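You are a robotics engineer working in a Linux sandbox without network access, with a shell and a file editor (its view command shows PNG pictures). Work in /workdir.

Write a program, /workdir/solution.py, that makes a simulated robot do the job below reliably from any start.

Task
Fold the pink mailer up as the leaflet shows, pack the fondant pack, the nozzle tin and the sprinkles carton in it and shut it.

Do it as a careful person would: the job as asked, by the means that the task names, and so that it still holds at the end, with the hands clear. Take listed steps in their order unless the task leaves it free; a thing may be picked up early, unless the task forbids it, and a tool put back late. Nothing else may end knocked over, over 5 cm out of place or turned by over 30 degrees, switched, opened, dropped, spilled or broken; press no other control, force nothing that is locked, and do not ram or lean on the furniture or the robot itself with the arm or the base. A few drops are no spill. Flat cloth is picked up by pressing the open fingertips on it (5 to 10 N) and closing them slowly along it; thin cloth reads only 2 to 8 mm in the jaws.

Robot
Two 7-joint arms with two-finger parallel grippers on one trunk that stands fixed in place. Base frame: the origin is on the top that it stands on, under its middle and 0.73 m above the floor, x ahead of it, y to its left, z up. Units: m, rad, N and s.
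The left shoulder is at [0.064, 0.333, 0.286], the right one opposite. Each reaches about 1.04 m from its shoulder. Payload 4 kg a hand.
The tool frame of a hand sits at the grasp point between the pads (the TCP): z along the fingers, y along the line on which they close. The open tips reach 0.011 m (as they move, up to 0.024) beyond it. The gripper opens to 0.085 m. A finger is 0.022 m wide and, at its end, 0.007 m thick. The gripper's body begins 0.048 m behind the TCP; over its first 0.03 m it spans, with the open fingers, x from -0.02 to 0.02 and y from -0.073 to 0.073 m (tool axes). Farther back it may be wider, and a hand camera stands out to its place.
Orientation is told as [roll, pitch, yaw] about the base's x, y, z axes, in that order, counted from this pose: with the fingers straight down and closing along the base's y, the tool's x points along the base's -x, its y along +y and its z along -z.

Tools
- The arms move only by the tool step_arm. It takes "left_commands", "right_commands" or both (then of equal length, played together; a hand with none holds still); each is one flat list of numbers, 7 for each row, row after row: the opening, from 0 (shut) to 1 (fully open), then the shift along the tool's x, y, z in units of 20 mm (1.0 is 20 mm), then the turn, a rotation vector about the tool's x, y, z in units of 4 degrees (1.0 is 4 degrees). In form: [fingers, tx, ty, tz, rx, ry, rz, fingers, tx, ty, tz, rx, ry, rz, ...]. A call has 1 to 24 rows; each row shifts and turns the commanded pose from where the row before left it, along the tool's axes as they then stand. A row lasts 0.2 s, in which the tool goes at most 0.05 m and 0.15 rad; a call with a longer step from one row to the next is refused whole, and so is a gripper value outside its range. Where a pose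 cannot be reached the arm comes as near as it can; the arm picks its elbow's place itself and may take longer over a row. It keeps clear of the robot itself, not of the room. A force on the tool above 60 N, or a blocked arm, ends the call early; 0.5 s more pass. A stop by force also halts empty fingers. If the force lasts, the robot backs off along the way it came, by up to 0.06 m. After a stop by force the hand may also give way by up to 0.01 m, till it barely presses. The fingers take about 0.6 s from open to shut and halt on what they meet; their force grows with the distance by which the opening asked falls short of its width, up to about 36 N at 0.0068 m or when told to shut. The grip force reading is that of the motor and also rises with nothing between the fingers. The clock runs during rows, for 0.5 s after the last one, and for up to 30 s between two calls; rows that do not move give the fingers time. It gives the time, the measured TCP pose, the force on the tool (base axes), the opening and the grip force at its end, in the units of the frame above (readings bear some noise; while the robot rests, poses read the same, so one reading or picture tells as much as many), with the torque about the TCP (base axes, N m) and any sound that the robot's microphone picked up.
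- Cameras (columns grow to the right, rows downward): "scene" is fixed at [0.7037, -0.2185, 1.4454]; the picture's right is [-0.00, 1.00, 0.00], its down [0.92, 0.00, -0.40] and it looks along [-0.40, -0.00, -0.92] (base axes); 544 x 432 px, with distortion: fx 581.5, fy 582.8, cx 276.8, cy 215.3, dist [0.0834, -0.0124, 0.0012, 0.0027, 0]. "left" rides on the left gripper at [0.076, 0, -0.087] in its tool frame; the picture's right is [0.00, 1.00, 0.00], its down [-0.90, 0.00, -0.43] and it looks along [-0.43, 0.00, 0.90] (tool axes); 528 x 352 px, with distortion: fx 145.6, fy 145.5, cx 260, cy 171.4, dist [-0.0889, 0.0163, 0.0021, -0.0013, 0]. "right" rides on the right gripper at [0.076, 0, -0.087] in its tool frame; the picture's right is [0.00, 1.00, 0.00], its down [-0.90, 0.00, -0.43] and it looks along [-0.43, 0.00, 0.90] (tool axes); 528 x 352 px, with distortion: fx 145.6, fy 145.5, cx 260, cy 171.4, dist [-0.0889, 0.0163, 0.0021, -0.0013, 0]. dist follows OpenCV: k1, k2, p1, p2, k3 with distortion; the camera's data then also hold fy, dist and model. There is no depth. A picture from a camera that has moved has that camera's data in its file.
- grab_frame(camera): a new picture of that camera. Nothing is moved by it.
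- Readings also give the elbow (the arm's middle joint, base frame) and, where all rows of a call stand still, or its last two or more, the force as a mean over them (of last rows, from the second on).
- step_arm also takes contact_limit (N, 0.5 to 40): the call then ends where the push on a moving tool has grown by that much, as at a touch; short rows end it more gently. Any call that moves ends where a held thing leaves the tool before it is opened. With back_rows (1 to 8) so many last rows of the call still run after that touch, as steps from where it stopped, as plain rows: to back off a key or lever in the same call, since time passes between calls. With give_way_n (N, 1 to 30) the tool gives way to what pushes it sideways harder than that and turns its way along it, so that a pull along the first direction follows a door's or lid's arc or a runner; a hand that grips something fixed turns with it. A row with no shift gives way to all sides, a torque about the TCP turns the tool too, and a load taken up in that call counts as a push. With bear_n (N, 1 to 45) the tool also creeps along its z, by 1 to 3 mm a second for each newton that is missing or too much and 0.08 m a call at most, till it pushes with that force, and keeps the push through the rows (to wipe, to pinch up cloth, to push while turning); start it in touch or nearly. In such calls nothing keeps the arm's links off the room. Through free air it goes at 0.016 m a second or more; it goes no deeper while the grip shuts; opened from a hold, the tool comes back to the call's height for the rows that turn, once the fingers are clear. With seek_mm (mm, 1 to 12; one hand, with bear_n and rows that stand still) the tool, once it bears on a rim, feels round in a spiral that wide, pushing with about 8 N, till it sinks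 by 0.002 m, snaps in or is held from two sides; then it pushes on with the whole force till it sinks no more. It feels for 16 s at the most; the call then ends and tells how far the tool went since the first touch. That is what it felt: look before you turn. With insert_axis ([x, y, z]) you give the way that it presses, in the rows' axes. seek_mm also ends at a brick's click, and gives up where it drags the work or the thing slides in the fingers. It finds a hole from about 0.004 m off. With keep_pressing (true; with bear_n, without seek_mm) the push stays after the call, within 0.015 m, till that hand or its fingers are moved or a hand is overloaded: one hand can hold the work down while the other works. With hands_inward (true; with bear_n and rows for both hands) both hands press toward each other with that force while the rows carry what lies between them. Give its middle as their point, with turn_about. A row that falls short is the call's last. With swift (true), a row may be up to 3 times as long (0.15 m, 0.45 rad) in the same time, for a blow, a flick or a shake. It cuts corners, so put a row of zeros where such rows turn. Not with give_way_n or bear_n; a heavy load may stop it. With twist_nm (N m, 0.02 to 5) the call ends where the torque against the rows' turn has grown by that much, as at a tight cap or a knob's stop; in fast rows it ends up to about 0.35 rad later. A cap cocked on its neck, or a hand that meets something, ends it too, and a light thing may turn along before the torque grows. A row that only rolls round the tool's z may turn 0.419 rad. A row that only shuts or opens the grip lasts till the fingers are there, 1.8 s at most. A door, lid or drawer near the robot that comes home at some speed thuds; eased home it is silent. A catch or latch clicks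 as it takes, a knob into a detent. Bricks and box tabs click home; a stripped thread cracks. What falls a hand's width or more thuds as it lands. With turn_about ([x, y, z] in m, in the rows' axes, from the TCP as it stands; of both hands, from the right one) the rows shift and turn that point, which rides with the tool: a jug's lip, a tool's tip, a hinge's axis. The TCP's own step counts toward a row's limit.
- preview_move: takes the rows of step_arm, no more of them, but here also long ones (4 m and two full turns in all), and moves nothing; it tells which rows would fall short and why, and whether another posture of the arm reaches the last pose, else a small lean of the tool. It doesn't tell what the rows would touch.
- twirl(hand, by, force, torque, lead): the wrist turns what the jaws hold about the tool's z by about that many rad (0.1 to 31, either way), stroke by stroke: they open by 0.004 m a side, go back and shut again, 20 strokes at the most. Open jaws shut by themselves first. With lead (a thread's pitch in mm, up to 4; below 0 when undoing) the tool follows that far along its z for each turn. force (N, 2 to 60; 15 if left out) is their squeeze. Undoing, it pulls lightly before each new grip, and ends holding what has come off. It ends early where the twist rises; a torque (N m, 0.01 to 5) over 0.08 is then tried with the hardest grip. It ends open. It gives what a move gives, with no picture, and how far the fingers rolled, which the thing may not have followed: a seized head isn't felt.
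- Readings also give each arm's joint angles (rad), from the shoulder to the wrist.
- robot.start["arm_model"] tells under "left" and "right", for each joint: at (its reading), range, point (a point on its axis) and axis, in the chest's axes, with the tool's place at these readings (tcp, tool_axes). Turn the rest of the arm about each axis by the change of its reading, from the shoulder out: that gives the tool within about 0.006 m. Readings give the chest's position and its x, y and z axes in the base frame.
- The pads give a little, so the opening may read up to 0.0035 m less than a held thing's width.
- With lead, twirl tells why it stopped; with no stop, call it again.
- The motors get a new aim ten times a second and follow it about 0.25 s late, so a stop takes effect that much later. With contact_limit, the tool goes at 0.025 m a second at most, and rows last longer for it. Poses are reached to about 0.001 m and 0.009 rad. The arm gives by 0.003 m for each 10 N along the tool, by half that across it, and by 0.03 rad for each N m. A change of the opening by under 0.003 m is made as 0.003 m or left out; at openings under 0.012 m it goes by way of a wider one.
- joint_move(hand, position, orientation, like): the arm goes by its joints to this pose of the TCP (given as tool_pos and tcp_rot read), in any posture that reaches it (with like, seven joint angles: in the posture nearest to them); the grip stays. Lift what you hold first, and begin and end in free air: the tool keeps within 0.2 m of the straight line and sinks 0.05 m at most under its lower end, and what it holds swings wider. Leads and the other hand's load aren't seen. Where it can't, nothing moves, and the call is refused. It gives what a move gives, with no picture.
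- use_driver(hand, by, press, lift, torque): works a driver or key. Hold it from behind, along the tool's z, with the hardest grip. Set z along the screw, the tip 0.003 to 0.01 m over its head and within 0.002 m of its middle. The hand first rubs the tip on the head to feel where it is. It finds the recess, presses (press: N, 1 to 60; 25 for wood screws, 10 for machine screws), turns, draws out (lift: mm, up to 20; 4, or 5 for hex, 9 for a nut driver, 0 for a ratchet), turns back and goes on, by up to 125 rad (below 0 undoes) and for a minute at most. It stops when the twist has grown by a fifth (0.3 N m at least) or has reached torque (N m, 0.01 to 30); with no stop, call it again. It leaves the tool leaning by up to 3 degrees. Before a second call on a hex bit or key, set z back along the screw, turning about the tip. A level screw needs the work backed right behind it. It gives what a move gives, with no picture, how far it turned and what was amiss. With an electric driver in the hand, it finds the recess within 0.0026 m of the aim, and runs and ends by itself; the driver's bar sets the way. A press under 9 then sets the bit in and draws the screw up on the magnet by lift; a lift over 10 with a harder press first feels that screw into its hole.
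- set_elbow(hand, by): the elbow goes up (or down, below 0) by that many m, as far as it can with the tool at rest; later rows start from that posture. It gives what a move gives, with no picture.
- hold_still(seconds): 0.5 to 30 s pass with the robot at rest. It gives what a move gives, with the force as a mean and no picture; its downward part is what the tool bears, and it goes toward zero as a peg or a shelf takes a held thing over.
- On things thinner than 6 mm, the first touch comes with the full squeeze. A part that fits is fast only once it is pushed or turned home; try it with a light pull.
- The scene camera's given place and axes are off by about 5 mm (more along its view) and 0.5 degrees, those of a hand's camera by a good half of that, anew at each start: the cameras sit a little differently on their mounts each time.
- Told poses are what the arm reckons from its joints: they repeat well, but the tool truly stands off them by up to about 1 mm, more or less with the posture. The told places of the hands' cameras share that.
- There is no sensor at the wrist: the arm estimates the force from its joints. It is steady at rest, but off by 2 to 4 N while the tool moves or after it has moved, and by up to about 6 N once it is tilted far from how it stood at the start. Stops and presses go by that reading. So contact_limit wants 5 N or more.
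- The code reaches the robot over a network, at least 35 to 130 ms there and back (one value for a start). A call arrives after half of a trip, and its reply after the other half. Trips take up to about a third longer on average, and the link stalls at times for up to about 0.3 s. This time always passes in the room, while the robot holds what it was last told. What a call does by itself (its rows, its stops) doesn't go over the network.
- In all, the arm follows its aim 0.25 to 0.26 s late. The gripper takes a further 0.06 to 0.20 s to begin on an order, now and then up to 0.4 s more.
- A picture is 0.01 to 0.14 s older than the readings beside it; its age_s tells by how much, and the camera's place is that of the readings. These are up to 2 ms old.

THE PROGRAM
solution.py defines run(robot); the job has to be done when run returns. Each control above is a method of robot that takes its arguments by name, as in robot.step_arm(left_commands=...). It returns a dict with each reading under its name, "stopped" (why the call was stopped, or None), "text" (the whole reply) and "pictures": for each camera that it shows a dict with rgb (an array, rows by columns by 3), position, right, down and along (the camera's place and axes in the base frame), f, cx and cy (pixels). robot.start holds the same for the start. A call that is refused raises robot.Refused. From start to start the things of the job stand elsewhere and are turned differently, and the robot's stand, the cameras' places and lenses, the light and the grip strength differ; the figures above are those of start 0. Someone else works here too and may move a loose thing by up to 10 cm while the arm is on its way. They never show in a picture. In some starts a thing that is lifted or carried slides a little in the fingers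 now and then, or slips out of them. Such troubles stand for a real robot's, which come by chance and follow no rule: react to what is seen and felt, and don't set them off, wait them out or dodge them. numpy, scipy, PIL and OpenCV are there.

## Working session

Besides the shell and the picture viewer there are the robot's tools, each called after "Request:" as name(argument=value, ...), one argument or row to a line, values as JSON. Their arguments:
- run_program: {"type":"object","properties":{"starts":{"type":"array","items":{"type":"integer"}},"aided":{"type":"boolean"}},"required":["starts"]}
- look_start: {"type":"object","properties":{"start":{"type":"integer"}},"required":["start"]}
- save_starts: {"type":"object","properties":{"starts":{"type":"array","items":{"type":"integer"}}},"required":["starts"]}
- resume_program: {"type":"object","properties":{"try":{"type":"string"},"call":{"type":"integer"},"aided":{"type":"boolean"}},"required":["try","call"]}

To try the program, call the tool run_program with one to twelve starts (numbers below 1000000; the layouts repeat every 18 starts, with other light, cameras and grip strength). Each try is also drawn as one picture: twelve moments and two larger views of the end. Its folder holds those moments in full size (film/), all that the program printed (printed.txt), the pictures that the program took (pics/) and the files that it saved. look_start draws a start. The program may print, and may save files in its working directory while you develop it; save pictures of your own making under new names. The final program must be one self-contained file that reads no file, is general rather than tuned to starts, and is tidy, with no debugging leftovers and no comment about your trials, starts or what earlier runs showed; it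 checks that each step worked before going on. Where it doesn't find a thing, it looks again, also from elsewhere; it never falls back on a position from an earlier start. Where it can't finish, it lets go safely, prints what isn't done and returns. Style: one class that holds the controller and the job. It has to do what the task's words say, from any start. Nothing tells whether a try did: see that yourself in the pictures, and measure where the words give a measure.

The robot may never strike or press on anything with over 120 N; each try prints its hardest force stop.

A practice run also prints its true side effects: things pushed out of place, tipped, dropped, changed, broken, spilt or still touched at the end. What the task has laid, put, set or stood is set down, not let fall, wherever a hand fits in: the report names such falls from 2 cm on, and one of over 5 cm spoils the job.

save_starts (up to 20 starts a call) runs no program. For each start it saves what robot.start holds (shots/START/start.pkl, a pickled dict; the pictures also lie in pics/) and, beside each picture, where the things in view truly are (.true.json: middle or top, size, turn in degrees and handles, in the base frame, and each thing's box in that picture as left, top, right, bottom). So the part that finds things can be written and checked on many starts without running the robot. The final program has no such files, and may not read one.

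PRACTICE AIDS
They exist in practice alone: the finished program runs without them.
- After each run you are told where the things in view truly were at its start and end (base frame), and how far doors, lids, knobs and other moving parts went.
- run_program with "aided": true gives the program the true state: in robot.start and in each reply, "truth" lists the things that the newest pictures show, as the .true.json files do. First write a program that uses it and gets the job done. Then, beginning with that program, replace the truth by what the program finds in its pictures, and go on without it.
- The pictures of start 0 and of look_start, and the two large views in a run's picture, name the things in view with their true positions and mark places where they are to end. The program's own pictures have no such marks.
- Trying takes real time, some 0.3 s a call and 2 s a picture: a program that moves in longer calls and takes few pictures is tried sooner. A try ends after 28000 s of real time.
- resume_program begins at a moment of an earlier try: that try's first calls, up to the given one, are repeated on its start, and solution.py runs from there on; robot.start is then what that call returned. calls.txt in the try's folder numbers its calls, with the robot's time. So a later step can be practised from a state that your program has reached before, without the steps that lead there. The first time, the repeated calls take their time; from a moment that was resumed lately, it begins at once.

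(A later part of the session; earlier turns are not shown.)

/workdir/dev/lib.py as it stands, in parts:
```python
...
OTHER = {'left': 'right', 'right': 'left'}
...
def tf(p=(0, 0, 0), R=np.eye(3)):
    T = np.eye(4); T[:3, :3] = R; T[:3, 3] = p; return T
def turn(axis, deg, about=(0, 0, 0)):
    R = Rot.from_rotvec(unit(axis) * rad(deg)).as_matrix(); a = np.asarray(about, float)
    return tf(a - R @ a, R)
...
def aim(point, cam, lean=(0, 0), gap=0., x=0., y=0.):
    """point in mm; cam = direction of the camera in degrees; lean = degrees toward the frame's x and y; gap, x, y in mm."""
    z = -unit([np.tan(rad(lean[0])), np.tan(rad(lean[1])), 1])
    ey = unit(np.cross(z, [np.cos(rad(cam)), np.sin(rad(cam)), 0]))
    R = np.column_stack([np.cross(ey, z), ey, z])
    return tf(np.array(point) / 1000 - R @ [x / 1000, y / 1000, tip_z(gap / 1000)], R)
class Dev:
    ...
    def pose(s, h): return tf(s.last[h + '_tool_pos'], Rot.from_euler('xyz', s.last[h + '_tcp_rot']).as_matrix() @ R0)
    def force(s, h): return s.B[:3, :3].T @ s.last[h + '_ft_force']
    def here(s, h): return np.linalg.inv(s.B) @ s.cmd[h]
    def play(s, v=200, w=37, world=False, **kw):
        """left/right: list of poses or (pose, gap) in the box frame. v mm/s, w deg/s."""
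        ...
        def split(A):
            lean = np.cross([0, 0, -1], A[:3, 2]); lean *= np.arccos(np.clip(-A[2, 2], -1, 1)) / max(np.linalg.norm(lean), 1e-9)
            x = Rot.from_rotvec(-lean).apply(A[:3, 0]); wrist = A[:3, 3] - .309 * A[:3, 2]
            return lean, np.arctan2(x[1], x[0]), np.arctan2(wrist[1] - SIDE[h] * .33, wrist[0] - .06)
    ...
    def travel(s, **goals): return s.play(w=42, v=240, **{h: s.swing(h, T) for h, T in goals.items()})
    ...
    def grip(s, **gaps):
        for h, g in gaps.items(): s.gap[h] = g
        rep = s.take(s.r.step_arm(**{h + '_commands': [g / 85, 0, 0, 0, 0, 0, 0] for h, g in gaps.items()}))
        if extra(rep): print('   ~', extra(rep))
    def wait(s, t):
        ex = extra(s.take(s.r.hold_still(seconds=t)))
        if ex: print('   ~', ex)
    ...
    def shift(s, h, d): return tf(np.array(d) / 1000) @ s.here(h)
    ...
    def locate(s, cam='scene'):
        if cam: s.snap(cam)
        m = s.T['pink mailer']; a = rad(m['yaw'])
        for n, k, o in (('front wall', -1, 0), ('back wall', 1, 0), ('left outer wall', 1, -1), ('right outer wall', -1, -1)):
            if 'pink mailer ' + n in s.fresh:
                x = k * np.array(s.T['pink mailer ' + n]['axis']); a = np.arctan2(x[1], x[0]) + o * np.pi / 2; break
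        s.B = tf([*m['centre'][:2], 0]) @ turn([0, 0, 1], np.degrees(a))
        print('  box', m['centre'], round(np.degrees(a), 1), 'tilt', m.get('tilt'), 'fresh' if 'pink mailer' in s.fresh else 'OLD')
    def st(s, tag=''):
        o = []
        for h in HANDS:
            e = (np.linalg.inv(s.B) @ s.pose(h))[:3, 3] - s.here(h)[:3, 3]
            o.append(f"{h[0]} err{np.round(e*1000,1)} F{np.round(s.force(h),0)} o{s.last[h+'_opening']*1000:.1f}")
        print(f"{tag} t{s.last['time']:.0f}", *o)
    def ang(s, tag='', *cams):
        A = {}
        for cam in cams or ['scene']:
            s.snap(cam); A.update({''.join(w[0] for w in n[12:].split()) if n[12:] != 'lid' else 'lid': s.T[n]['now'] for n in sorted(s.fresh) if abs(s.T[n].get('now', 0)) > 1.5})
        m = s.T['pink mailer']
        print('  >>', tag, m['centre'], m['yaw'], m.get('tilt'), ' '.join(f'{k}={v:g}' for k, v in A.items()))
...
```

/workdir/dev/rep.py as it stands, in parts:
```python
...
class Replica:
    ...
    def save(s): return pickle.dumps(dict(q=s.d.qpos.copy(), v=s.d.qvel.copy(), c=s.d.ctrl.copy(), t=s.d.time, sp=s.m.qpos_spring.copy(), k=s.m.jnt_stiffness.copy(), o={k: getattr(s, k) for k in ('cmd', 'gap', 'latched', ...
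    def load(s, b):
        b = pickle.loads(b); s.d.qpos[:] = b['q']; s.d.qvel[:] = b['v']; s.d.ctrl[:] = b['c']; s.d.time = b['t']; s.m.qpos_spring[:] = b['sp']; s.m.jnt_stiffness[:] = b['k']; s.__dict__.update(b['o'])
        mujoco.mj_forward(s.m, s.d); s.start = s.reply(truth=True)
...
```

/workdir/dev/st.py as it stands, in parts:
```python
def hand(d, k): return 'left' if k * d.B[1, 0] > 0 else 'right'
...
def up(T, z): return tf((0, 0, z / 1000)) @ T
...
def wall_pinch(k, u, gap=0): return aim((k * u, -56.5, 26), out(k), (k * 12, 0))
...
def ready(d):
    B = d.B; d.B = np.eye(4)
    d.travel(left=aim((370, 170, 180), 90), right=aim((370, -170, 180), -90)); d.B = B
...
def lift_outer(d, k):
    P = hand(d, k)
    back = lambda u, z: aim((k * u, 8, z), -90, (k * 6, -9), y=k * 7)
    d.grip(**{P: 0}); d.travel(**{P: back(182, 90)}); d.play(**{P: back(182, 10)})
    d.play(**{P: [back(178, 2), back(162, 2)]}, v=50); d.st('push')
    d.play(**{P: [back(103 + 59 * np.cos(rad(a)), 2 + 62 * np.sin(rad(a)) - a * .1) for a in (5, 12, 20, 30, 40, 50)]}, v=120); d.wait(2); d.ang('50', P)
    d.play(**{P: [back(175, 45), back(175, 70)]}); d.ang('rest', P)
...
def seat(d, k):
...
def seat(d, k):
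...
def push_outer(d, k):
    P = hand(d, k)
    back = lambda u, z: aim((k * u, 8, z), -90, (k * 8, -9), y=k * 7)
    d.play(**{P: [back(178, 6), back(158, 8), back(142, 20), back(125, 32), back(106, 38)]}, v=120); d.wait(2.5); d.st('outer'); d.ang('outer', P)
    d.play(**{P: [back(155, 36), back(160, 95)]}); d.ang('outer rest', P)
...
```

View /workdir/v/m.png

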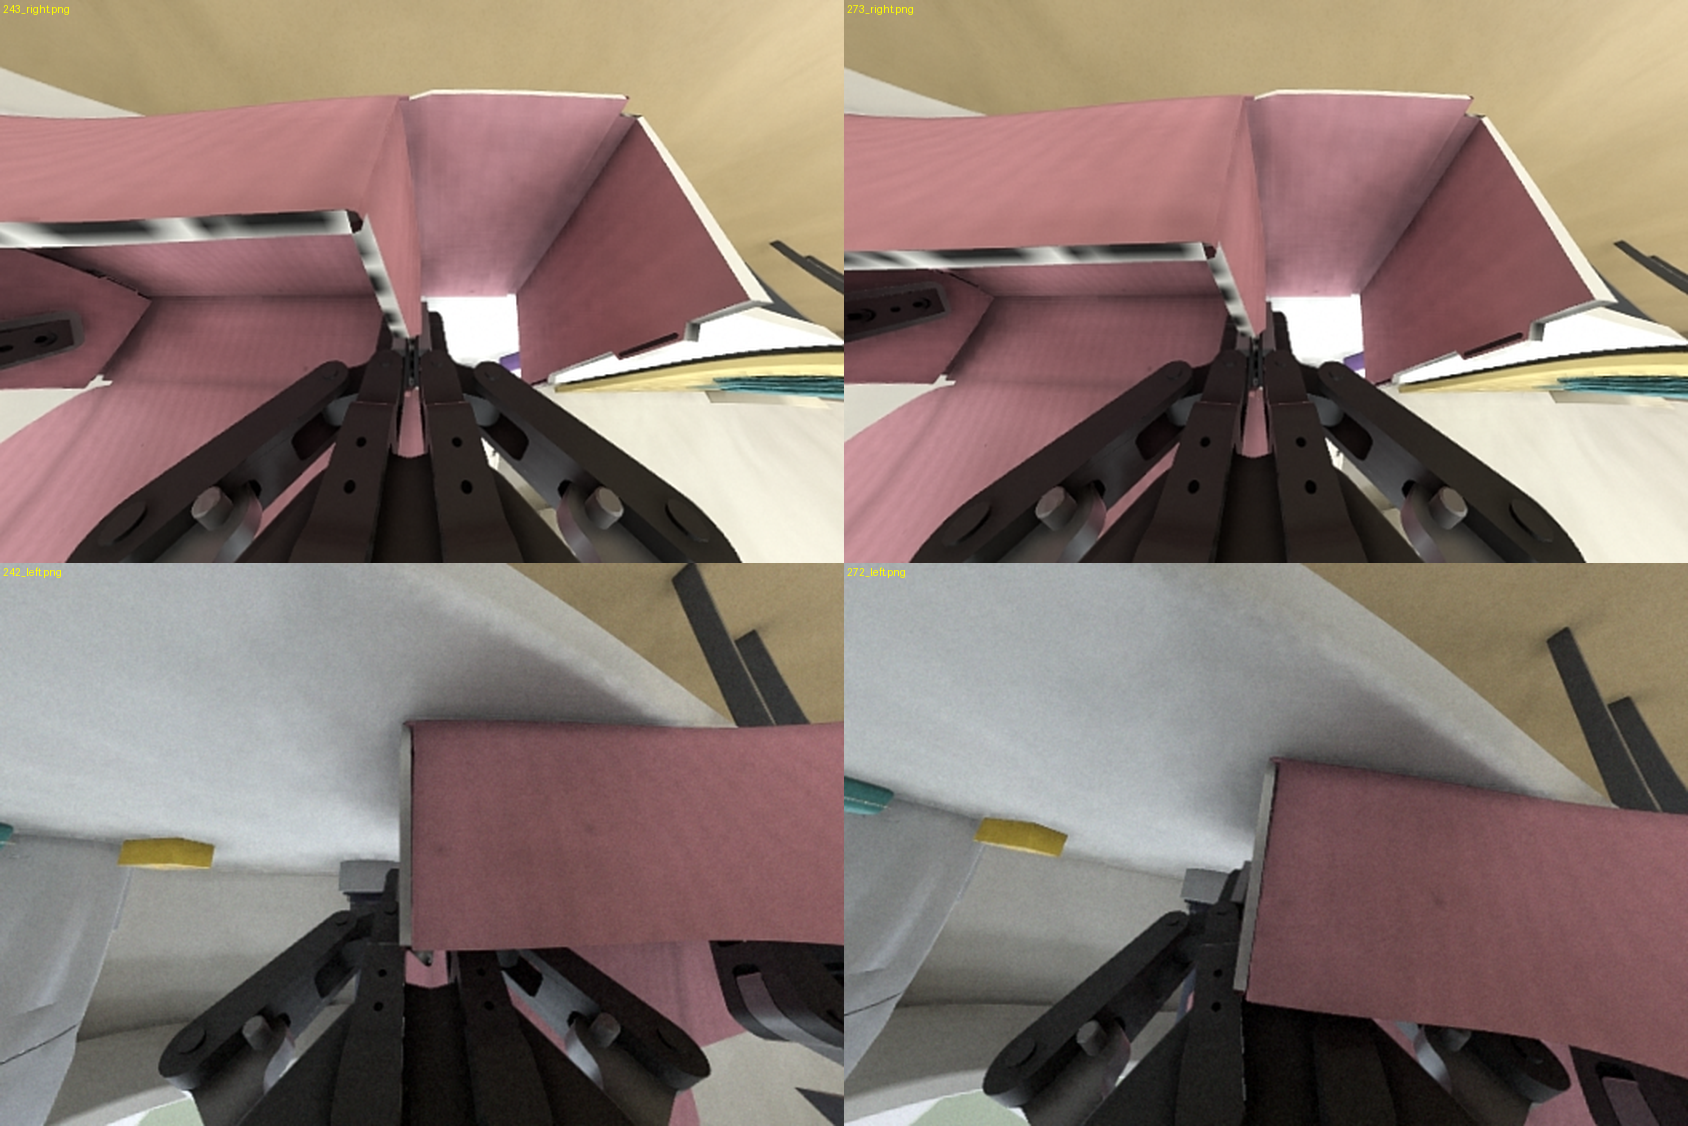

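View /workdir/runs/030_start8/film.png

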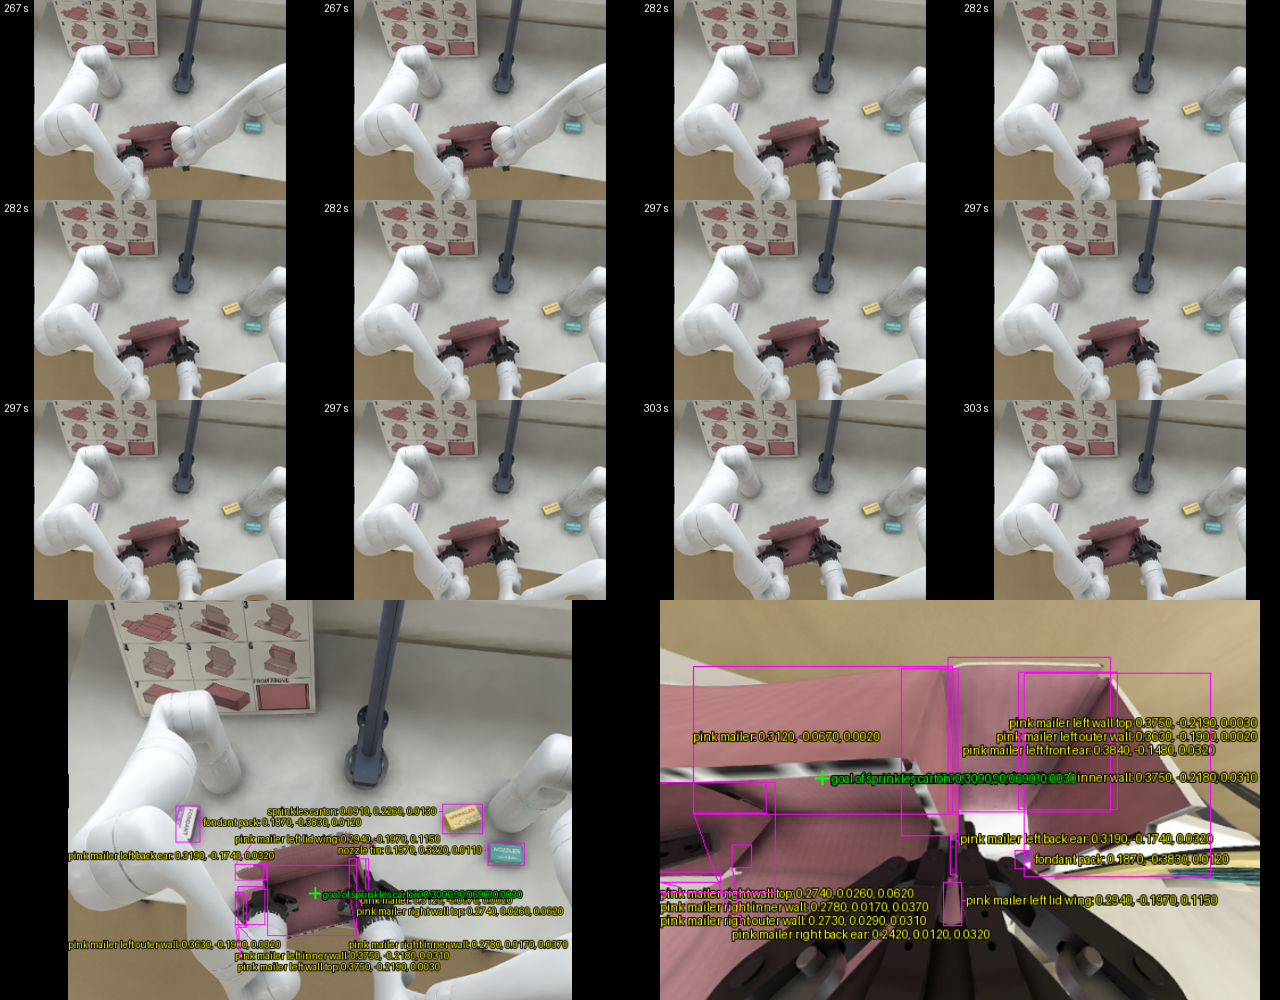

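```bash
cd /workdir; python3 -c "
from PIL import Image
fs=['243','253','261','269','273','283']
W=Image.new('RGB',(1680,1120))
for j,f in enumerate(fs):
    i=Image.open(f'runs/030_start8/pics/{f}_right.png').crop((0,125,140,265)).resize((560,560),Image.BICUBIC)
    i=i.point(lambda x:min(255,int(x*1.7)))
    W.paste(i,((j%3)*560,(j//3)*560))
W.save('v/m.png')"; grep -n "" runs/030_start8/calls.txt | tail -60 | cut -c1-150
```

```text
177:177 252.2 s hold_still
178:178 252.3 s grab_frame
179:179 253.4 s step_arm
180:180 253.6 s grab_frame
181:181 253.7 s grab_frame
182:182 255.8 s step_arm
183:183 258.9 s hold_still
184:184 259.0 s grab_frame
185:185 260.5 s step_arm
186:186 260.6 s grab_frame
187:187 262.1 s step_arm
188:188 263.6 s step_arm
189:189 265.1 s step_arm
190:190 265.2 s grab_frame
191:191 267.2 s step_arm
192:192 267.4 s grab_frame
193:193 267.5 s grab_frame
194:194 269.6 s step_arm
195:195 271.7 s step_arm
196:196 273.8 s hold_still
197:197 274.0 s grab_frame
198:198 274.1 s grab_frame
199:199 276.0 s step_arm
200:200 276.9 s step_arm
201:201 277.7 s step_arm
202:202 277.8 s grab_frame
203:203 278.0 s grab_frame
204:204 280.1 s step_arm
205:205 281.7 s hold_still
206:206 281.8 s grab_frame
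207:207 282.0 s grab_frame
208:208 282.9 s step_arm
209:209 284.5 s hold_still
210:210 284.6 s grab_frame
211:211 284.8 s grab_frame
212:212 285.8 s step_arm
213:213 287.4 s hold_still
214:214 287.6 s grab_frame
215:215 287.7 s grab_frame
216:216 288.6 s step_arm
217:217 290.2 s hold_still
218:218 290.3 s grab_frame
219:219 290.5 s grab_frame
220:220 291.3 s step_arm
221:221 293.0 s hold_still
222:222 293.1 s grab_frame
223:223 293.2 s grab_frame
224:224 294.1 s step_arm
225:225 295.7 s hold_still
226:226 295.8 s grab_frame
227:227 296.0 s grab_frame
228:228 296.8 s step_arm
229:229 298.5 s hold_still
230:230 298.7 s grab_frame
231:231 298.8 s grab_frame
232:232 300.4 s step_arm
233:233 301.2 s step_arm
234:234 302.1 s step_arm
235:235 302.2 s grab_frame
236:236 302.5 s grab_frame
```

View /workdir/v/m.png

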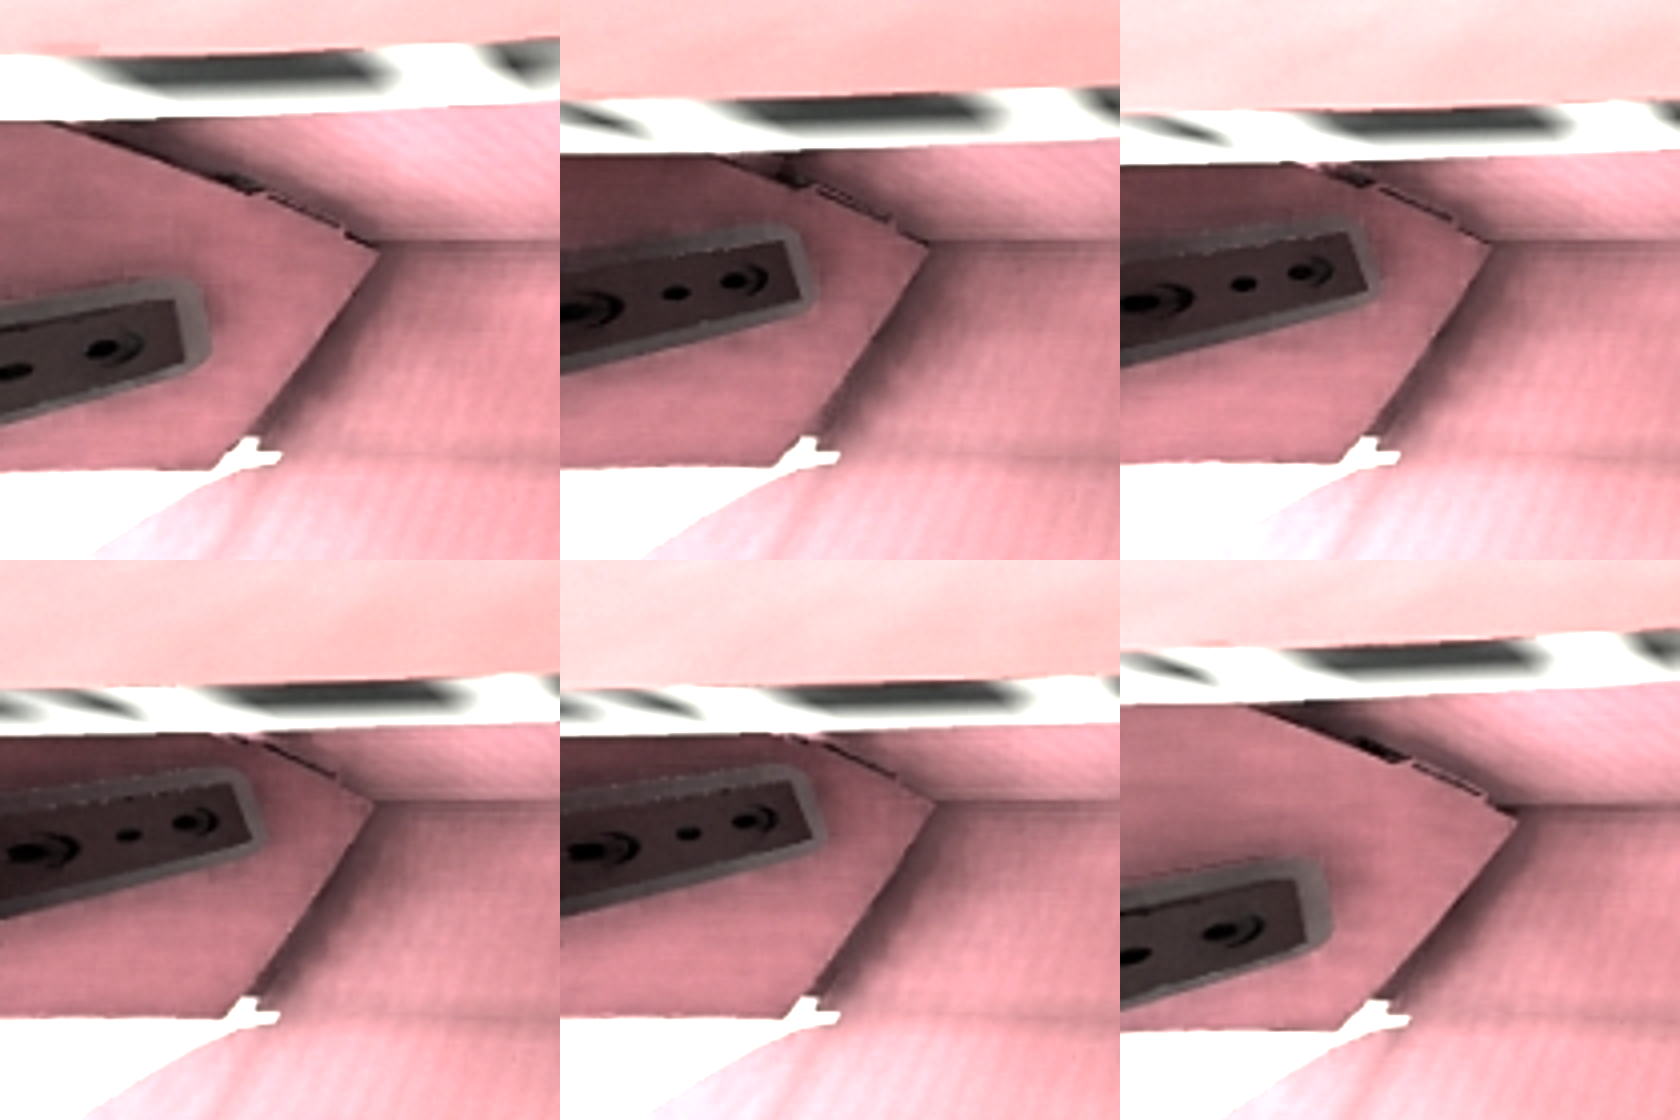

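```bash
cd /workdir; python3 -c "
import json
for t in json.load(open('shots/8/pics/000_scene.true.json')) if isinstance(json.load(open('shots/8/pics/000_scene.true.json')),list) else json.load(open('shots/8/pics/000_scene.true.json')).get('things',[]):
    print(t)
" 2>&1 | cut -c1-700; ls shots/8 shots/8/pics
```

```text
{'name': 'pink mailer', 'centre': [0.166, -0.06, 0.002], 'size': [0.206, 0.113, 0.003], 'yaw': 81.0, 'tilt': 0, 'foot_top_z': [0.0, 0.003], 'box': [227, 215, 339, 294]}
{'name': 'fondant pack', 'centre': [0.187, -0.383, 0.012], 'size': [0.075, 0.042, 0.024], 'yaw': 0.0, 'tilt': 0, 'foot_top_z': [0.0, 0.024], 'box': [112, 222, 142, 261]}
{'name': 'pink mailer inside', 'top': [0.162, -0.059, 0.003], 'size': [0.162, 0.086], 'yaw': 81.0}
{'name': 'nozzle tin', 'centre': [0.157, 0.322, 0.011], 'size': [0.07, 0.04, 0.022], 'yaw': 93.0, 'tilt': 0, 'foot_top_z': [0.0, 0.022], 'box': [453, 262, 492, 286]}
{'name': 'sprinkles carton', 'centre': [0.091, 0.226, 0.013], 'size': [0.072, 0.038, 0.025], 'yaw': 119.0, 'tilt': 0, 'foot_top_z': [0.0, 0.025], 'box': [404, 220, 447, 252]}
{'name': 'pink mailer right front ear', 'centre': [0.269, 0.049, 0.002], 'handles': [[0.269, 0.069, 0.002]], 'moves': 'turns', 'axis': [0.99, -0.16, 0.0], 'pivot': [0.267, 0.025, 0.002], 'now': -0.0, 'shut_open': [90.0, 0.0], 'box': [314, 295, 346, 324]}
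{'name': 'pink mailer left front ear', 'centre': [0.228, -0.197, 0.002], 'handles': [[0.221, -0.215, 0.002]], 'moves': 'turns', 'axis': [-0.99, 0.16, 0.0], 'pivot': [0.235, -0.173, 0.002], 'now': -0.0, 'shut_open': [90.0, 0.0], 'box': [198, 259, 228, 290]}
{'name': 'pink mailer right inner wall', 'centre': [0.198, 0.134, 0.002], 'handles': [[0.202, 0.155, 0.002]], 'moves': 'turns', 'axis': [0.99, -0.16, 0.0], 'pivot': [0.193, 0.106, 0.002], 'now': 0.0, 'shut_open': [90.0, 0.0], 'box': [355, 253, 395, 310]}
{'name': 'pink mailer right wall top', 'centre': [0.193, 0.103, 0.002], 'moves': 'turns', 'axis': [0.99, -0.16, 0.0], 'pivot': [0.192, 0.099, 0.002], 'now': 0.0, 'shut_open': [90.0, 0.0], 'box': [352, 252, 369, 303]}
{'name': 'pink mailer front wall', 'centre': [0.25, -0.074, 0.002], 'moves': 'turns', 'axis': [-0.16, -0.99, 0.0], 'pivot': [0.222, -0.069, 0.002], 'now': 0.0, 'shut_open': [90.0, 0.0], 'box': [219, 264, 322, 321]}
{'name': 'pink mailer right outer wall', 'centre': [0.188, 0.071, 0.002], 'moves': 'turns', 'axis': [0.99, -0.16, 0.0], 'pivot': [0.183, 0.042, 0.002], 'now': -0.0, 'shut_open': [90.0, 0.0], 'box': [323, 243, 366, 303]}
{'name': 'pink mailer left outer wall', 'centre': [0.144, -0.191, 0.002], 'moves': 'turns', 'axis': [-0.99, 0.16, 0.0], 'pivot': [0.149, -0.162, 0.002], 'now': -0.0, 'shut_open': [90.0, 0.0], 'box': [200, 206, 244, 264]}
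{'name': 'pink mailer left wall top', 'centre': [0.139, -0.222, 0.002], 'moves': 'turns', 'axis': [-0.99, 0.16, 0.0], 'pivot': [0.139, -0.219, 0.002], 'now': 0.0, 'shut_open': [90.0, 0.0], 'box': [198, 206, 218, 255]}
{'name': 'pink mailer left inner wall', 'centre': [0.134, -0.254, 0.002], 'handles': [[0.13, -0.274, 0.002]], 'moves': 'turns', 'axis': [-0.99, 0.16, 0.0], 'pivot': [0.138, -0.226, 0.002], 'now': 0.0, 'shut_open': [90.0, 0.0], 'box': [173, 201, 215, 254]}
{'name': 'pink mailer right back ear', 'centre': [0.103, 0.077, 0.002], 'handles': [[0.11, 0.096, 0.002]], 'moves': 'turns', 'axis': [0.99, -0.16, 0.0], 'pivot': [0.097, 0.053, 0.002], 'now': 0.0, 'shut_open': [90.0, 0.0], 'box': [337, 218, 366, 248]}
shots/8:
pics
start.pkl

shots/8/pics:
000_left.json
000_left.png
000_left.true.json
000_right.json
000_right.png
000_right.true.json
000_scene.json
000_scene.png
000_scene.true.json
```

```bash
cd /workdir; for r in 024 026 027 028 029; do echo == $r; grep -v "^    torque" runs/${r}_start8/printed.txt | tail -26 | sed -E 's/ r err.*//; s/\[0\.3[0-9]+, -0\.0[0-9]+, 0\.002\]//; s/lbe=.*lwt=[0-9.]+//' | cut -c1-130; done
```

```text
== 024
stroke t234 l err[ 0.2 -0.5  0.5] F[-2.  1.  2.] o3.1
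  >> stroke  110.0 0 bw=56 lbe=86.1 lfe=85.5 liw=88.7 rbe=89.9 rfe=85.4 riw=88.4 rwt=10.1
stroke t242 l err[ 0.2 -0.4 -0.5] F[-2.  1. -0.] o34.0
  >> stroke  110.0 0  rbe=86.9 rfe=85.4 riw=88.4
push t247 l err[5.4 0.4 0.8] F[9. 0. 5.] o0.0
  >> 50  110.0 0  rbe=86.9 rfe=85.3 riw=103.2 row=43.5 rwt=15.7
outer t254 l err[-2.8 -0.3 13.5] F[ 4.  3. 33.] o0.0
  >> outer  109.0 0  rbe=88.7 rfe=88 riw=97.5 row=84.7 rwt=14.8
  >> outer rest  108.0 0 bw=85.2  riw=89.5 row=45.1 rwt=9.8
  >> caught [0.321, -0.071, 0.003] 108.0 1  rbe=88.9 rfe=88.3 riw=89.3 row=85.9 rwt=9.8
down t262 l err[-4.5 -0.8  7.9] F[-4.  1. 19.] o28.6
  >> down  108.0 0  rbe=89.7 rfe=89.6 riw=123.8 row=90.1 rwt=26.3
shut t266 l err[-2.9 -0.3  1.9] F[-6. -1.  4.] o17.3
  >> shut  108.0 0  rbe=89.9 rfe=89.8 riw=123.7 row=90.4 rwt=44.4
seat t269 l err[1.  0.5 3.1] F[-1.  1.  7.] o9.5
  >> seat  109.0 0  rbe=89.9 rfe=90 riw=122.6 row=90.5 rwt=56.7
seat t272 l err[1.  0.5 5.9] F[ 1.  1. 15.] o9.2
  >> seat  109.0 0  rbe=89.9 rfe=90 riw=121.1 row=90.5 rwt=58.3
seat t274 l err[1.  0.5 8.8] F[ 1.  2. 22.] o9.2
  >> seat  109.0 0  rbe=89.9 rfe=90 riw=120.2 row=90.4 rwt=59.3
seat t277 l err[ 0.9  0.5 11.7] F[ 3.  2. 29.] o9.2
  >> seat  109.0 0  rbe=89.9 rfe=90 riw=119.5 row=90.4 rwt=60.1
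seat t280 l err[ 0.6  0.5 14. ] F[ 4.  3. 35.] o9.2
  >> seat  109.0 0  rbe=89.9 rfe=90 riw=118.6 row=90.4 rwt=61
  >> end  109.0 0  rbe=89.9 rfe=90 riw=118.5 row=90.4 rwt=61.1
  >> one side  110.0 0  rbe=76.8 rfe=85.6 riw=73.7 row=69.5 rwt=27.1
== 026
  >> caught [0.324, -0.071, 0.003] 106.0 1  rbe=89.1 rfe=88.8 riw=88.5 row=87.4 rwt=10.1
down t267 l err[-0.5  0.1  1.1] F[-2.  1.  1.] o32.0
  >> down  106.0 0  rbe=89.6 rfe=89.6 riw=125.7 row=90 rwt=14.2
lean t271 l err[-1.6 -4.   7.3] F[ 0. -6. 15.] o18.7
  >> lean  110.0 0  rbe=89.8 rfe=89.8 riw=123.3 row=90.3 rwt=38.1
seat t274 l err[-0.5 -1.   3.3] F[-1. -1.  6.] o16.3
  >> seat  110.0 0  rbe=90 rfe=89.9 riw=122.7 row=90.4 rwt=47.1
seat t277 l err[-0.5  0.1  2.1] F[ 0. -0.  4.] o16.0
  >> seat  110.0 0  rbe=90 rfe=89.9 riw=122.1 row=90.4 rwt=49.4
seat t281 l err[-0.4  0.4  1.9] F[-2.  0.  3.] o19.0
  >> seat  110.0 0  rbe=90.1 rfe=89.9 riw=123.4 row=90.4 rwt=44.7
seat t284 l err[-0.2  0.2  4.6] F[-0.  0. 10.] o18.7
  >> seat  110.0 0  rbe=90.1 rfe=89.9 riw=122.8 row=90.4 rwt=45.7
seat t287 l err[-0.3 -0.3  6.8] F[ 1.  1. 17.] o18.7
  >> seat  110.0 0  rbe=90.1 rfe=90 riw=121.9 row=90.4 rwt=46.9
seat t290 l err[-0.3 -0.4  8.5] F[ 3. -1. 21.] o18.7
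  >> seat  110.0 0  rbe=90.2 rfe=90.1 riw=121 row=90.4 rwt=47.9
seat t293 l err[-0.5 -0.6 10.3] F[ 3. -0. 24.] o18.7
  >> seat  110.0 0  rbe=90.5 rfe=90.2 riw=120 row=90.5 rwt=49
squeeze t298 l err[ 3.5 -0.3 10. ] F[10. -1. 24.] o9.5
  >> squeeze  110.0 0  rbe=89.9 rfe=90 riw=120.5 row=90.4 rwt=59
squeeze t301 l err[ 3.5 -0.3 10. ] F[10. -1. 24.] o9.5
  >> squeeze  110.0 0  rbe=89.9 rfe=90 riw=119.8 row=90.4 rwt=59.7
squeeze t305 l err[ 3.8 -0.8 10.4] F[ 1. -1.  2.] o21.8
  >> squeeze  110.0 0  rbe=90.6 rfe=90.4 riw=117.3 row=90.5 rwt=55.2
  >> free  110.0 0  rbe=89.6 rfe=89.6 riw=120.7 row=90.1 rwt=44.7
== 027
seat 29 t282 l err[-0.   0.6  1.5] F[-1.  1.  4.] o16.0
  >> seat  111.0 0  rbe=90 rfe=89.9 riw=122.5 row=90.4 rwt=45.9
seat 25 t284 l err[0.2 0.5 0.7] F[-1.  1.  4.] o15.6
  >> seat  111.0 0  rbe=90 rfe=89.9 riw=122.3 row=90.4 rwt=48.1
seat 21 t286 l err[ 0.  -0.2  3.5] F[ 0.  1. 12.] o16.0
  >> seat  111.0 0  rbe=90 rfe=89.9 riw=122.2 row=90.4 rwt=48.4
seat 18 t288 l err[0.3 0.2 6. ] F[ 1.  0. 16.] o16.0
  >> seat  111.0 0  rbe=90 rfe=89.9 riw=121.7 row=90.4 rwt=49.1
seat 15 t291 l err[ 0.  -0.2  8.4] F[ 4. -0. 23.] o16.0
  >> seat  111.0 0  rbe=90.4 rfe=90.1 riw=120.4 row=90.4 rwt=50.5
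seat 12 t293 l err[-0.  -0.4 10.9] F[ 3.  1. 28.] o16.0
  >> seat  111.0 0  rbe=90.7 rfe=90.3 riw=119 row=90.5 rwt=52
seat 9 t295 l err[-0.2 -0.5 13. ] F[ 4.  1. 33.] o16.3
  >> seat  111.0 0  rbe=91.2 rfe=90.8 riw=115.5 row=90.5 rwt=55.6
wide t299 l err[ 1.5 -0.6 11.4] F[ 8.  0. 32.] o20.4
  >> wide  111.0 0  rbe=92.2 rfe=91 riw=104 row=90.6 rwt=69.9
squeeze t302 l err[ 2.5 -0.3 11.8] F[ 8.  0. 32.] o12.9
  >> squeeze  111.0 0  rbe=91.3 rfe=90.8 riw=107.1 row=90.5 rwt=68.7
squeeze t307 l err[ 3.9 -1.1 13. ] F[-1.  1.  2.] o22.8
  >> squeeze  111.0 0  rbe=90 rfe=90.1 riw=110.5 row=90.4 rwt=61.1
squeeze t310 l err[ 4.  -1.3 12.8] F[-1.  1.  2.] o9.2
  >> squeeze  111.0 0  rbe=89.9 rfe=89.9 riw=118.4 row=90.4 rwt=61.2
squeeze t314 l err[ 4.  -1.8 12.9] F[0. 1. 4.] o22.4
  >> squeeze  111.0 0  rbe=90 rfe=90 riw=112.5 row=90.4 rwt=59.3
free t316 l err[-0.3  1.  -0.1] F[-1.  1. -1.] o22.4
  >> free  111.0 0  rbe=89.3 rfe=89.2 riw=109.5 row=88.8 rwt=45.8
== 028
  box  -248.8 tilt 0 fresh
seat t302 l err[-0.9 -0.1  2.2] F[ 8.  0. 36.] o20.4
  >> seat  111.0 0  rbe=92.2 rfe=91.1 riw=103.2 row=90.6
Traceback (most recent call last):
  File "solution.py", line 286, in run
    if d.T[name + ' wall top']['now'] > 86: break
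       ~~~^^^^^^^^^^^^^^^^^^^^
KeyError: 'pink mailer right wall top'
== 029
  box  -248.8 tilt 0 fresh
seat t302 l err[-0.9 -0.1  2.2] F[ 8.  0. 36.] o20.4
  >> seat  111.0 0  rbe=92.2 rfe=91.1 riw=103.2 row=90.6 rwt=70.5
seat t306 l err[-1.3 -0.2  4.5] F[ 7. -1. 41.] o20.4
  >> seat  111.0 0  rbe=92.3 rfe=91.1 riw=102.4 row=90.6 rwt=70.8
seat t309 l err[-1.9 -0.4  6.6] F[ 6.  0. 46.] o20.4
  >> seat  111.0 0  rbe=92.3 rfe=91.1 riw=101.6 row=90.6 rwt=71.3
seat t312 l err[-2.5 -0.7  8.8] F[ 7.  1. 52.] o20.4
  >> seat  111.0 0  rbe=92.4 rfe=91.2 riw=100.6 row=90.6 rwt=71.8
seat t315 l err[-2.8 -0.7  8.7] F[ 6.  1. 52.] o20.4
  >> seat  111.0 0  rbe=92.4 rfe=91.2 riw=99.9 row=90.6 rwt=72.1
seat t317 l err[-2.9 -0.7  8.7] F[ 6.  1. 51.] o20.4
  >> seat  111.0 0  rbe=92.3 rfe=91.5 riw=99 row=90.6 rwt=72.6
seat t320 l err[-2.8 -0.8  8.4] F[ 5.  0. 52.] o20.4
  >> seat  111.0 0  rbe=92.3 rfe=91.5 riw=98.2 row=90.6 rwt=73
seat t322 l err[-2.9 -0.7  8.4] F[ 5.  0. 52.] o20.7
  >> seat  111.0 0  rbe=92.3 rfe=91.5 riw=97.4 row=90.6 rwt=73.4
seat t324 l err[-3.  -0.8  8.3] F[ 5.  0. 52.] o20.7
  >> seat  111.0 0  rbe=92.3 rfe=91.5 riw=96.5 row=90.6 rwt=73.9
free t326 l err[ -1.8  -0.4 -11.5] F[-1.  0. -0.] o20.4
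  >> free  111.0 0  rbe=89.4 rfe=89.3 riw=108.1 row=88.9 rwt=50.5
```

```bash
cd /workdir
cat > dev/e27.py <<'E'
def run(robot):
    d = Dev(robot); d.locate('left'); d.gap['right'] = 0
    k = 1; P = 'left'; d.gap[P] = 20
    d.B = tf((.313, -.068, 0)) @ turn([0, 0, 1], 112)
    where = lambda: print('    tcp', np.round((np.linalg.inv(d.B) @ d.pose(P))[:3, 3] * 1000, 1), 'y', (np.linalg.inv(d.B) @ d.pose(P))[:3, 1])
    where()
    for i in range(8):
        d.play(**{P: turn([0, 1, 0], -k * 2, (k * .1, 0, .062)) @ d.here(P)}, v=30, w=10); d.wait(1); d.st(f'roll {i}'); where(); d.ang('roll', P, 'right')
        if d.clicks: break
    for i in range(3):
        if d.force(P)[2] < 46 and not d.clicks:
            d.play(**{P: d.shift(P, (0, 0, -3))}, v=30); d.wait(1); d.st(f'seat {i}'); where(); d.ang('seat', P, 'right')
    d.play(**{P: turn([0, 1, 0], k * 15, (k * .1, 0, .09)) @ d.shift(P, (0, 0, 30))}, v=40); d.st('free'); d.ang('free', P, 'right')
E
cat dev/lib.py dev/st.py dev/e27.py > solution.py
```

```text
(no output)
```

Request:
resume_program(
  try="030_start8",
  call=223,
  aided=true,
)

```text
start 8: the program ran to its end; ended at 311 s after 25 calls; force stops 0; side effects: kit box left back ear is still touched; picture: runs/031_start8/film.png
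truly, at the start (base frame, m): pink mailer middle [0.166, -0.06, 0.002], turned 81.0 degrees; fondant pack middle [0.187, -0.383, 0.012], turned 0.0 degrees; pink mailer inside top [0.162, -0.059, 0.003], turned 81.0 degrees; nozzle tin middle [0.157, 0.322, 0.011], turned 93.0 degrees; sprinkles carton middle [0.091, 0.226, 0.013], turned 119.0 degrees; pink mailer right front ear middle [0.269, 0.049, 0.002], turned to -0.0 degrees (shut 90.0, open 0.0); pink mailer left front ear middle [0.228, -0.197, 0.002], turned to -0.0 degrees (shut 90.0, open 0.0); pink mailer right inner wall middle [0.198, 0.134, 0.002], turned to 0.0 degrees (shut 90.0, open 0.0); pink mailer right wall top middle [0.193, 0.103, 0.002], turned to 0.0 degrees (shut 90.0, open 0.0); pink mailer front wall middle [0.25, -0.074, 0.002], turned to 0.0 degrees (shut 90.0, open 0.0); pink mailer right outer wall middle [0.188, 0.071, 0.002], turned to -0.0 degrees (shut 90.0, open 0.0); pink mailer left outer wall middle [0.144, -0.191, 0.002], turned to -0.0 degrees (shut 90.0, open 0.0); pink mailer left wall top middle [0.139, -0.222, 0.002], turned to 0.0 degrees (shut 90.0, open 0.0); pink mailer left inner wall middle [0.134, -0.254, 0.002], turned to 0.0 degrees (shut 90.0, open 0.0); pink mailer right back ear middle [0.103, 0.077, 0.002], turned to 0.0 degrees (shut 90.0, open 0.0)
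truly, at the end (base frame, m): pink mailer middle [0.312, -0.068, 0.002], turned 112.0 degrees; fondant pack middle [0.187, -0.383, 0.012], turned 0.0 degrees; pink mailer inside top [0.308, -0.069, 0.004], turned 112.0 degrees; nozzle tin middle [0.157, 0.322, 0.011], turned 93.0 degrees; sprinkles carton middle [0.091, 0.226, 0.013], turned 119.0 degrees; pink mailer right wall top middle [0.274, 0.025, 0.061], turned to 77.1 degrees (shut 90.0, open 0.0); pink mailer left back ear middle [0.319, -0.174, 0.031], turned to 87.9 degrees (shut 90.0, open 0.0); pink mailer right inner wall middle [0.276, 0.022, 0.033], turned to 102.0 degrees (shut 90.0, open 0.0); pink mailer right outer wall middle [0.273, 0.028, 0.031], turned to 89.6 degrees (shut 90.0, open 0.0); pink mailer right back ear middle [0.243, 0.012, 0.031], turned to 89.5 degrees (shut 90.0, open 0.0); pink mailer right front ear middle [0.305, 0.037, 0.031], turned to 89.5 degrees (shut 90.0, open 0.0); pink mailer left outer wall middle [0.362, -0.19, 0.002], turned to 0.6 degrees (shut 90.0, open 0.0); pink mailer left front ear middle [0.381, -0.15, 0.031], turned to 85.4 degrees (shut 90.0, open 0.0); pink mailer left inner wall middle [0.373, -0.219, 0.032], turned to 88.5 degrees (shut 90.0, open 0.0); pink mailer right lid wing middle [0.209, 0.013, 0.115], turned to 0.3 degrees (shut 90.0, open 0.0); pink mailer left wall top middle [0.374, -0.22, 0.003], turned to 10.2 degrees (shut 90.0, open 0.0)
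truly, parts that move: pink mailer right front ear turns from 90 (shut) to 0 (open) degrees: -0 at the start, -0 to 91.2 on the way, 89.5 at the end; pink mailer left front ear turns from 90 (shut) to 0 (open) degrees: -0 at the start, -0 to 85.4 on the way, 85.4 at the end; pink mailer right inner wall turns from 90 (shut) to 0 (open) degrees: 0 at the start, 0 to 125.7 on the way, 102 at the end; pink mailer right wall top turns from 90 (shut) to 0 (open) degrees: 0 at the start, 0 to 79.8 on the way, 77.1 at the end; pink mailer front wall turns from 90 (shut) to 0 (open) degrees: 0 at the start, 0 to 0 on the way, 0 at the end; pink mailer right outer wall turns from 90 (shut) to 0 (open) degrees: -0 at the start, -0 to 90.6 on the way, 89.6 at the end; pink mailer left outer wall turns from 90 (shut) to 0 (open) degrees: -0 at the start, -0 to 0.7 on the way, 0.6 at the end; pink mailer left wall top turns from 90 (shut) to 0 (open) degrees: 0 at the start, 0 to 10.3 on the way, 10.2 at the end
  box [0.313, -0.068, 0.002] -248.3 tilt 0 fresh
    tcp [97.9  5.4 38. ] y [-0.989  0.017 -0.144]
roll 0 t296 l err[-0.7  0.1  0.2] F[-0.  1. 37.] o22.1 r err[-0.1  0.   0. ] F[-0. -0.  5.] o2.7
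    tcp [98.   5.5 38.1] y [-0.985  0.007 -0.174]
  >> roll [0.313, -0.068, 0.002] 112.0 0 lbe=88.2 lfe=85.4 liw=88.5 lwt=10.2 rbe=91.3 rfe=90.5 riw=106.1 row=90.5 rwt=69
roll 1 t299 l err[-1.4  0.1  0.3] F[-1.  1. 38.] o22.1 r err[-0.1  0.1  0. ] F[-0.  0.  5.] o2.7
    tcp [98.1  5.5 38.2] y [-0.981  0.004 -0.196]
  >> roll [0.313, -0.068, 0.002] 112.0 0 lbe=88.2 lfe=85.4 liw=88.5 lwt=10.2 rbe=91.6 rfe=90.8 riw=106.7 row=90.5 rwt=68.9
roll 2 t302 l err[-2.1 -0.1  0.5] F[-2.  2. 38.] o22.4 r err[-0.1  0.1  0. ] F[0. 0. 5.] o2.7
    tcp [98.3  5.4 38.4] y [-0.974 -0.001 -0.226]
  >> roll [0.313, -0.068, 0.002] 112.0 0 lbe=88.3 lfe=85.4 liw=88.5 lwt=10.2 rbe=91.6 rfe=91.2 riw=107.3 row=90.6 rwt=68.7
roll 3 t305 l err[-1.8 -0.2 -0.1] F[-3.  1. 34.] o23.1 r err[0.1 0.2 0. ] F[0. 0. 6.] o2.7
    tcp [99.4  5.2 37.8] y [-0.961  0.009 -0.275]
  >> roll [0.313, -0.068, 0.002] 112.0 0 lbe=88.3 lfe=85.4 liw=88.5 lwt=10.2 rbe=90 rfe=90 riw=102.9 row=90.4 rwt=77.4
   ~ ['heard: click, click']
roll 4 t308 l err[-2.8 -0.2 -0.4] F[-4.  2. 35.] o24.1 r err[ 0.1  0.3 -0.1] F[ 0. -0.  5.] o2.7
    tcp [99.3  5.3 37.6] y [-0.955  0.    -0.297]
  >> roll [0.313, -0.068, 0.002] 112.0 0 lbe=88.3 lfe=85.4 liw=88.5 lwt=10.2 rbe=90 rfe=90 riw=100.6 row=90.4 rwt=79.8
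   ~ ['stopped in row 4 (left hand): the held thing left the tool; the commanded pose is now the measured one']
free t311 l err[0.2 0.7 0.5] F[-1.  1. -1.] o18.7 r err[ 0.2  0.1 -0.2] F[-1. -1. -0.] o2.7
  >> free [0.312, -0.068, 0.002] 112.0 1 lbe=87.9 lfe=85.4 liw=88.5 lwt=10.2 rbe=89.5 rfe=89.5 riw=102 row=89.6 rwt=77.1
```

```bash
cd /workdir
python3 - <<'E'
import re
s=open('dev/st.py').read()
# drop the old versions
blocks=re.split(r'(?m)^(?=def )',s)
blocks=[b for b in blocks if not b.startswith(('def seat','def roll','def prop'))]
s=''.join(blocks)+'''def seat(d, k):
    P = hand(d, k); d.clicks = 0
    pad = lambda u, z, gap, lean, v=8, fore=-9: (aim((k * u, v, z), -90, (k * lean, fore), gap=gap, y=-k * gap / 2), gap)
    G = lambda z, b=0, u=100: turn([0, 1, 0], -k * b, (k * u / 1000, 0, (z + 42) / 1000)) @ aim((k * u, 30, z), -90, (0, -51))
    where = lambda: print('    tcp', np.round((np.linalg.inv(d.B) @ d.pose(P))[:3, 3] * 1000, 1), 'y', (np.linalg.inv(d.B) @ d.pose(P))[:3, 1])
    d.grip(**{P: 85}); d.play(**{P: [pad(156, 90, 85, 15), pad(156, 34, 85, 15)]})
    d.play(**{P: [pad(130, 42, 85, 15), pad(104.5, 53, 85, 15)]}, v=100); d.st('caught'); d.ang('caught', P)
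    d.play(**{P: [pad(104.5, 53, 65, 15), pad(104.5, 53, 45, 15), pad(104.5, 42, 40, 8), pad(104.5, 36, 32, 0)]}, v=60); d.st('down'); d.ang('down', P)
    d.play(**{P: [pad(105, 38, 32, 0, 15, -25), pad(105, 42, 32, 0, 30, -51), pad(105, 42, 24, 0, 30, -51), (G(36, 4), 19), (G(30, 9), 19)]}, v=40); d.st('lean'); where(); d.ang('lean', P)
    z = 30
    for i in range(8):
        f = d.force(P)[2]
        if f > 34: break
        z -= min(7, (40 - f) / 2.2); d.play(**{P: G(z, 9)}, v=40); d.st(f'press {z:.0f}')
    where(); d.ang('pressed', P, OTHER[P])
    for b in range(12, 28, 3):
        z -= np.clip((40 - d.force(P)[2]) / 2.2, -2, 3)
        d.play(**{P: G(z, b)}, v=30, w=10); d.wait(.5); d.st(f'roll {b}'); where(); d.ang('roll', P, OTHER[P])
        if d.clicks > 1: break
    d.play(**{P: [G(24, 12), G(45, 0), G(80, 0)]}, v=80); d.st('free'); d.ang('free', P, OTHER[P])
'''
open('dev/st.py','w').write(s)
E
cat > dev/e28.py <<'E'
def run(robot):
    d = Dev(robot); d.gap['right'] = 0; d.gap['left'] = 20
    d.B = tf((.312, -.068, 0)) @ turn([0, 0, 1], 112)
    d.play(left=d.shift('left', (0, 0, 60))); d.grip(right=30, left=44)
    d.play(right=d.here('right') @ tf((0, 0, -.08))); d.ang('released', 'scene', 'right')
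    d.locate('right')
    G = wall_pinch(1, 55); d.travel(left=up(G, 55), right=aim((-190, -20, 110), -90)); d.play(left=G); d.grip(left=0); d.st('pinch')
    d.B = tf((.285, .02, 0)) @ turn([0, 0, 1], 90); d.play(left=G, v=80, w=20); d.ang('placed', 'scene', 'right')
    lift_outer(d, -1); push_outer(d, -1); seat(d, -1)
    d.grip(left=40); d.play(left=up(G, 70)); ready(d); d.ang('done', 'scene', 'left', 'right')
E
cat dev/lib.py dev/st.py dev/e28.py > solution.py; tail -5 runs/031_start8/calls.txt
```

```text
244 307.9 s grab_frame
245 309.9 s step_arm
246 310.7 s step_arm
247 310.9 s grab_frame
248 311.0 s grab_frame
```

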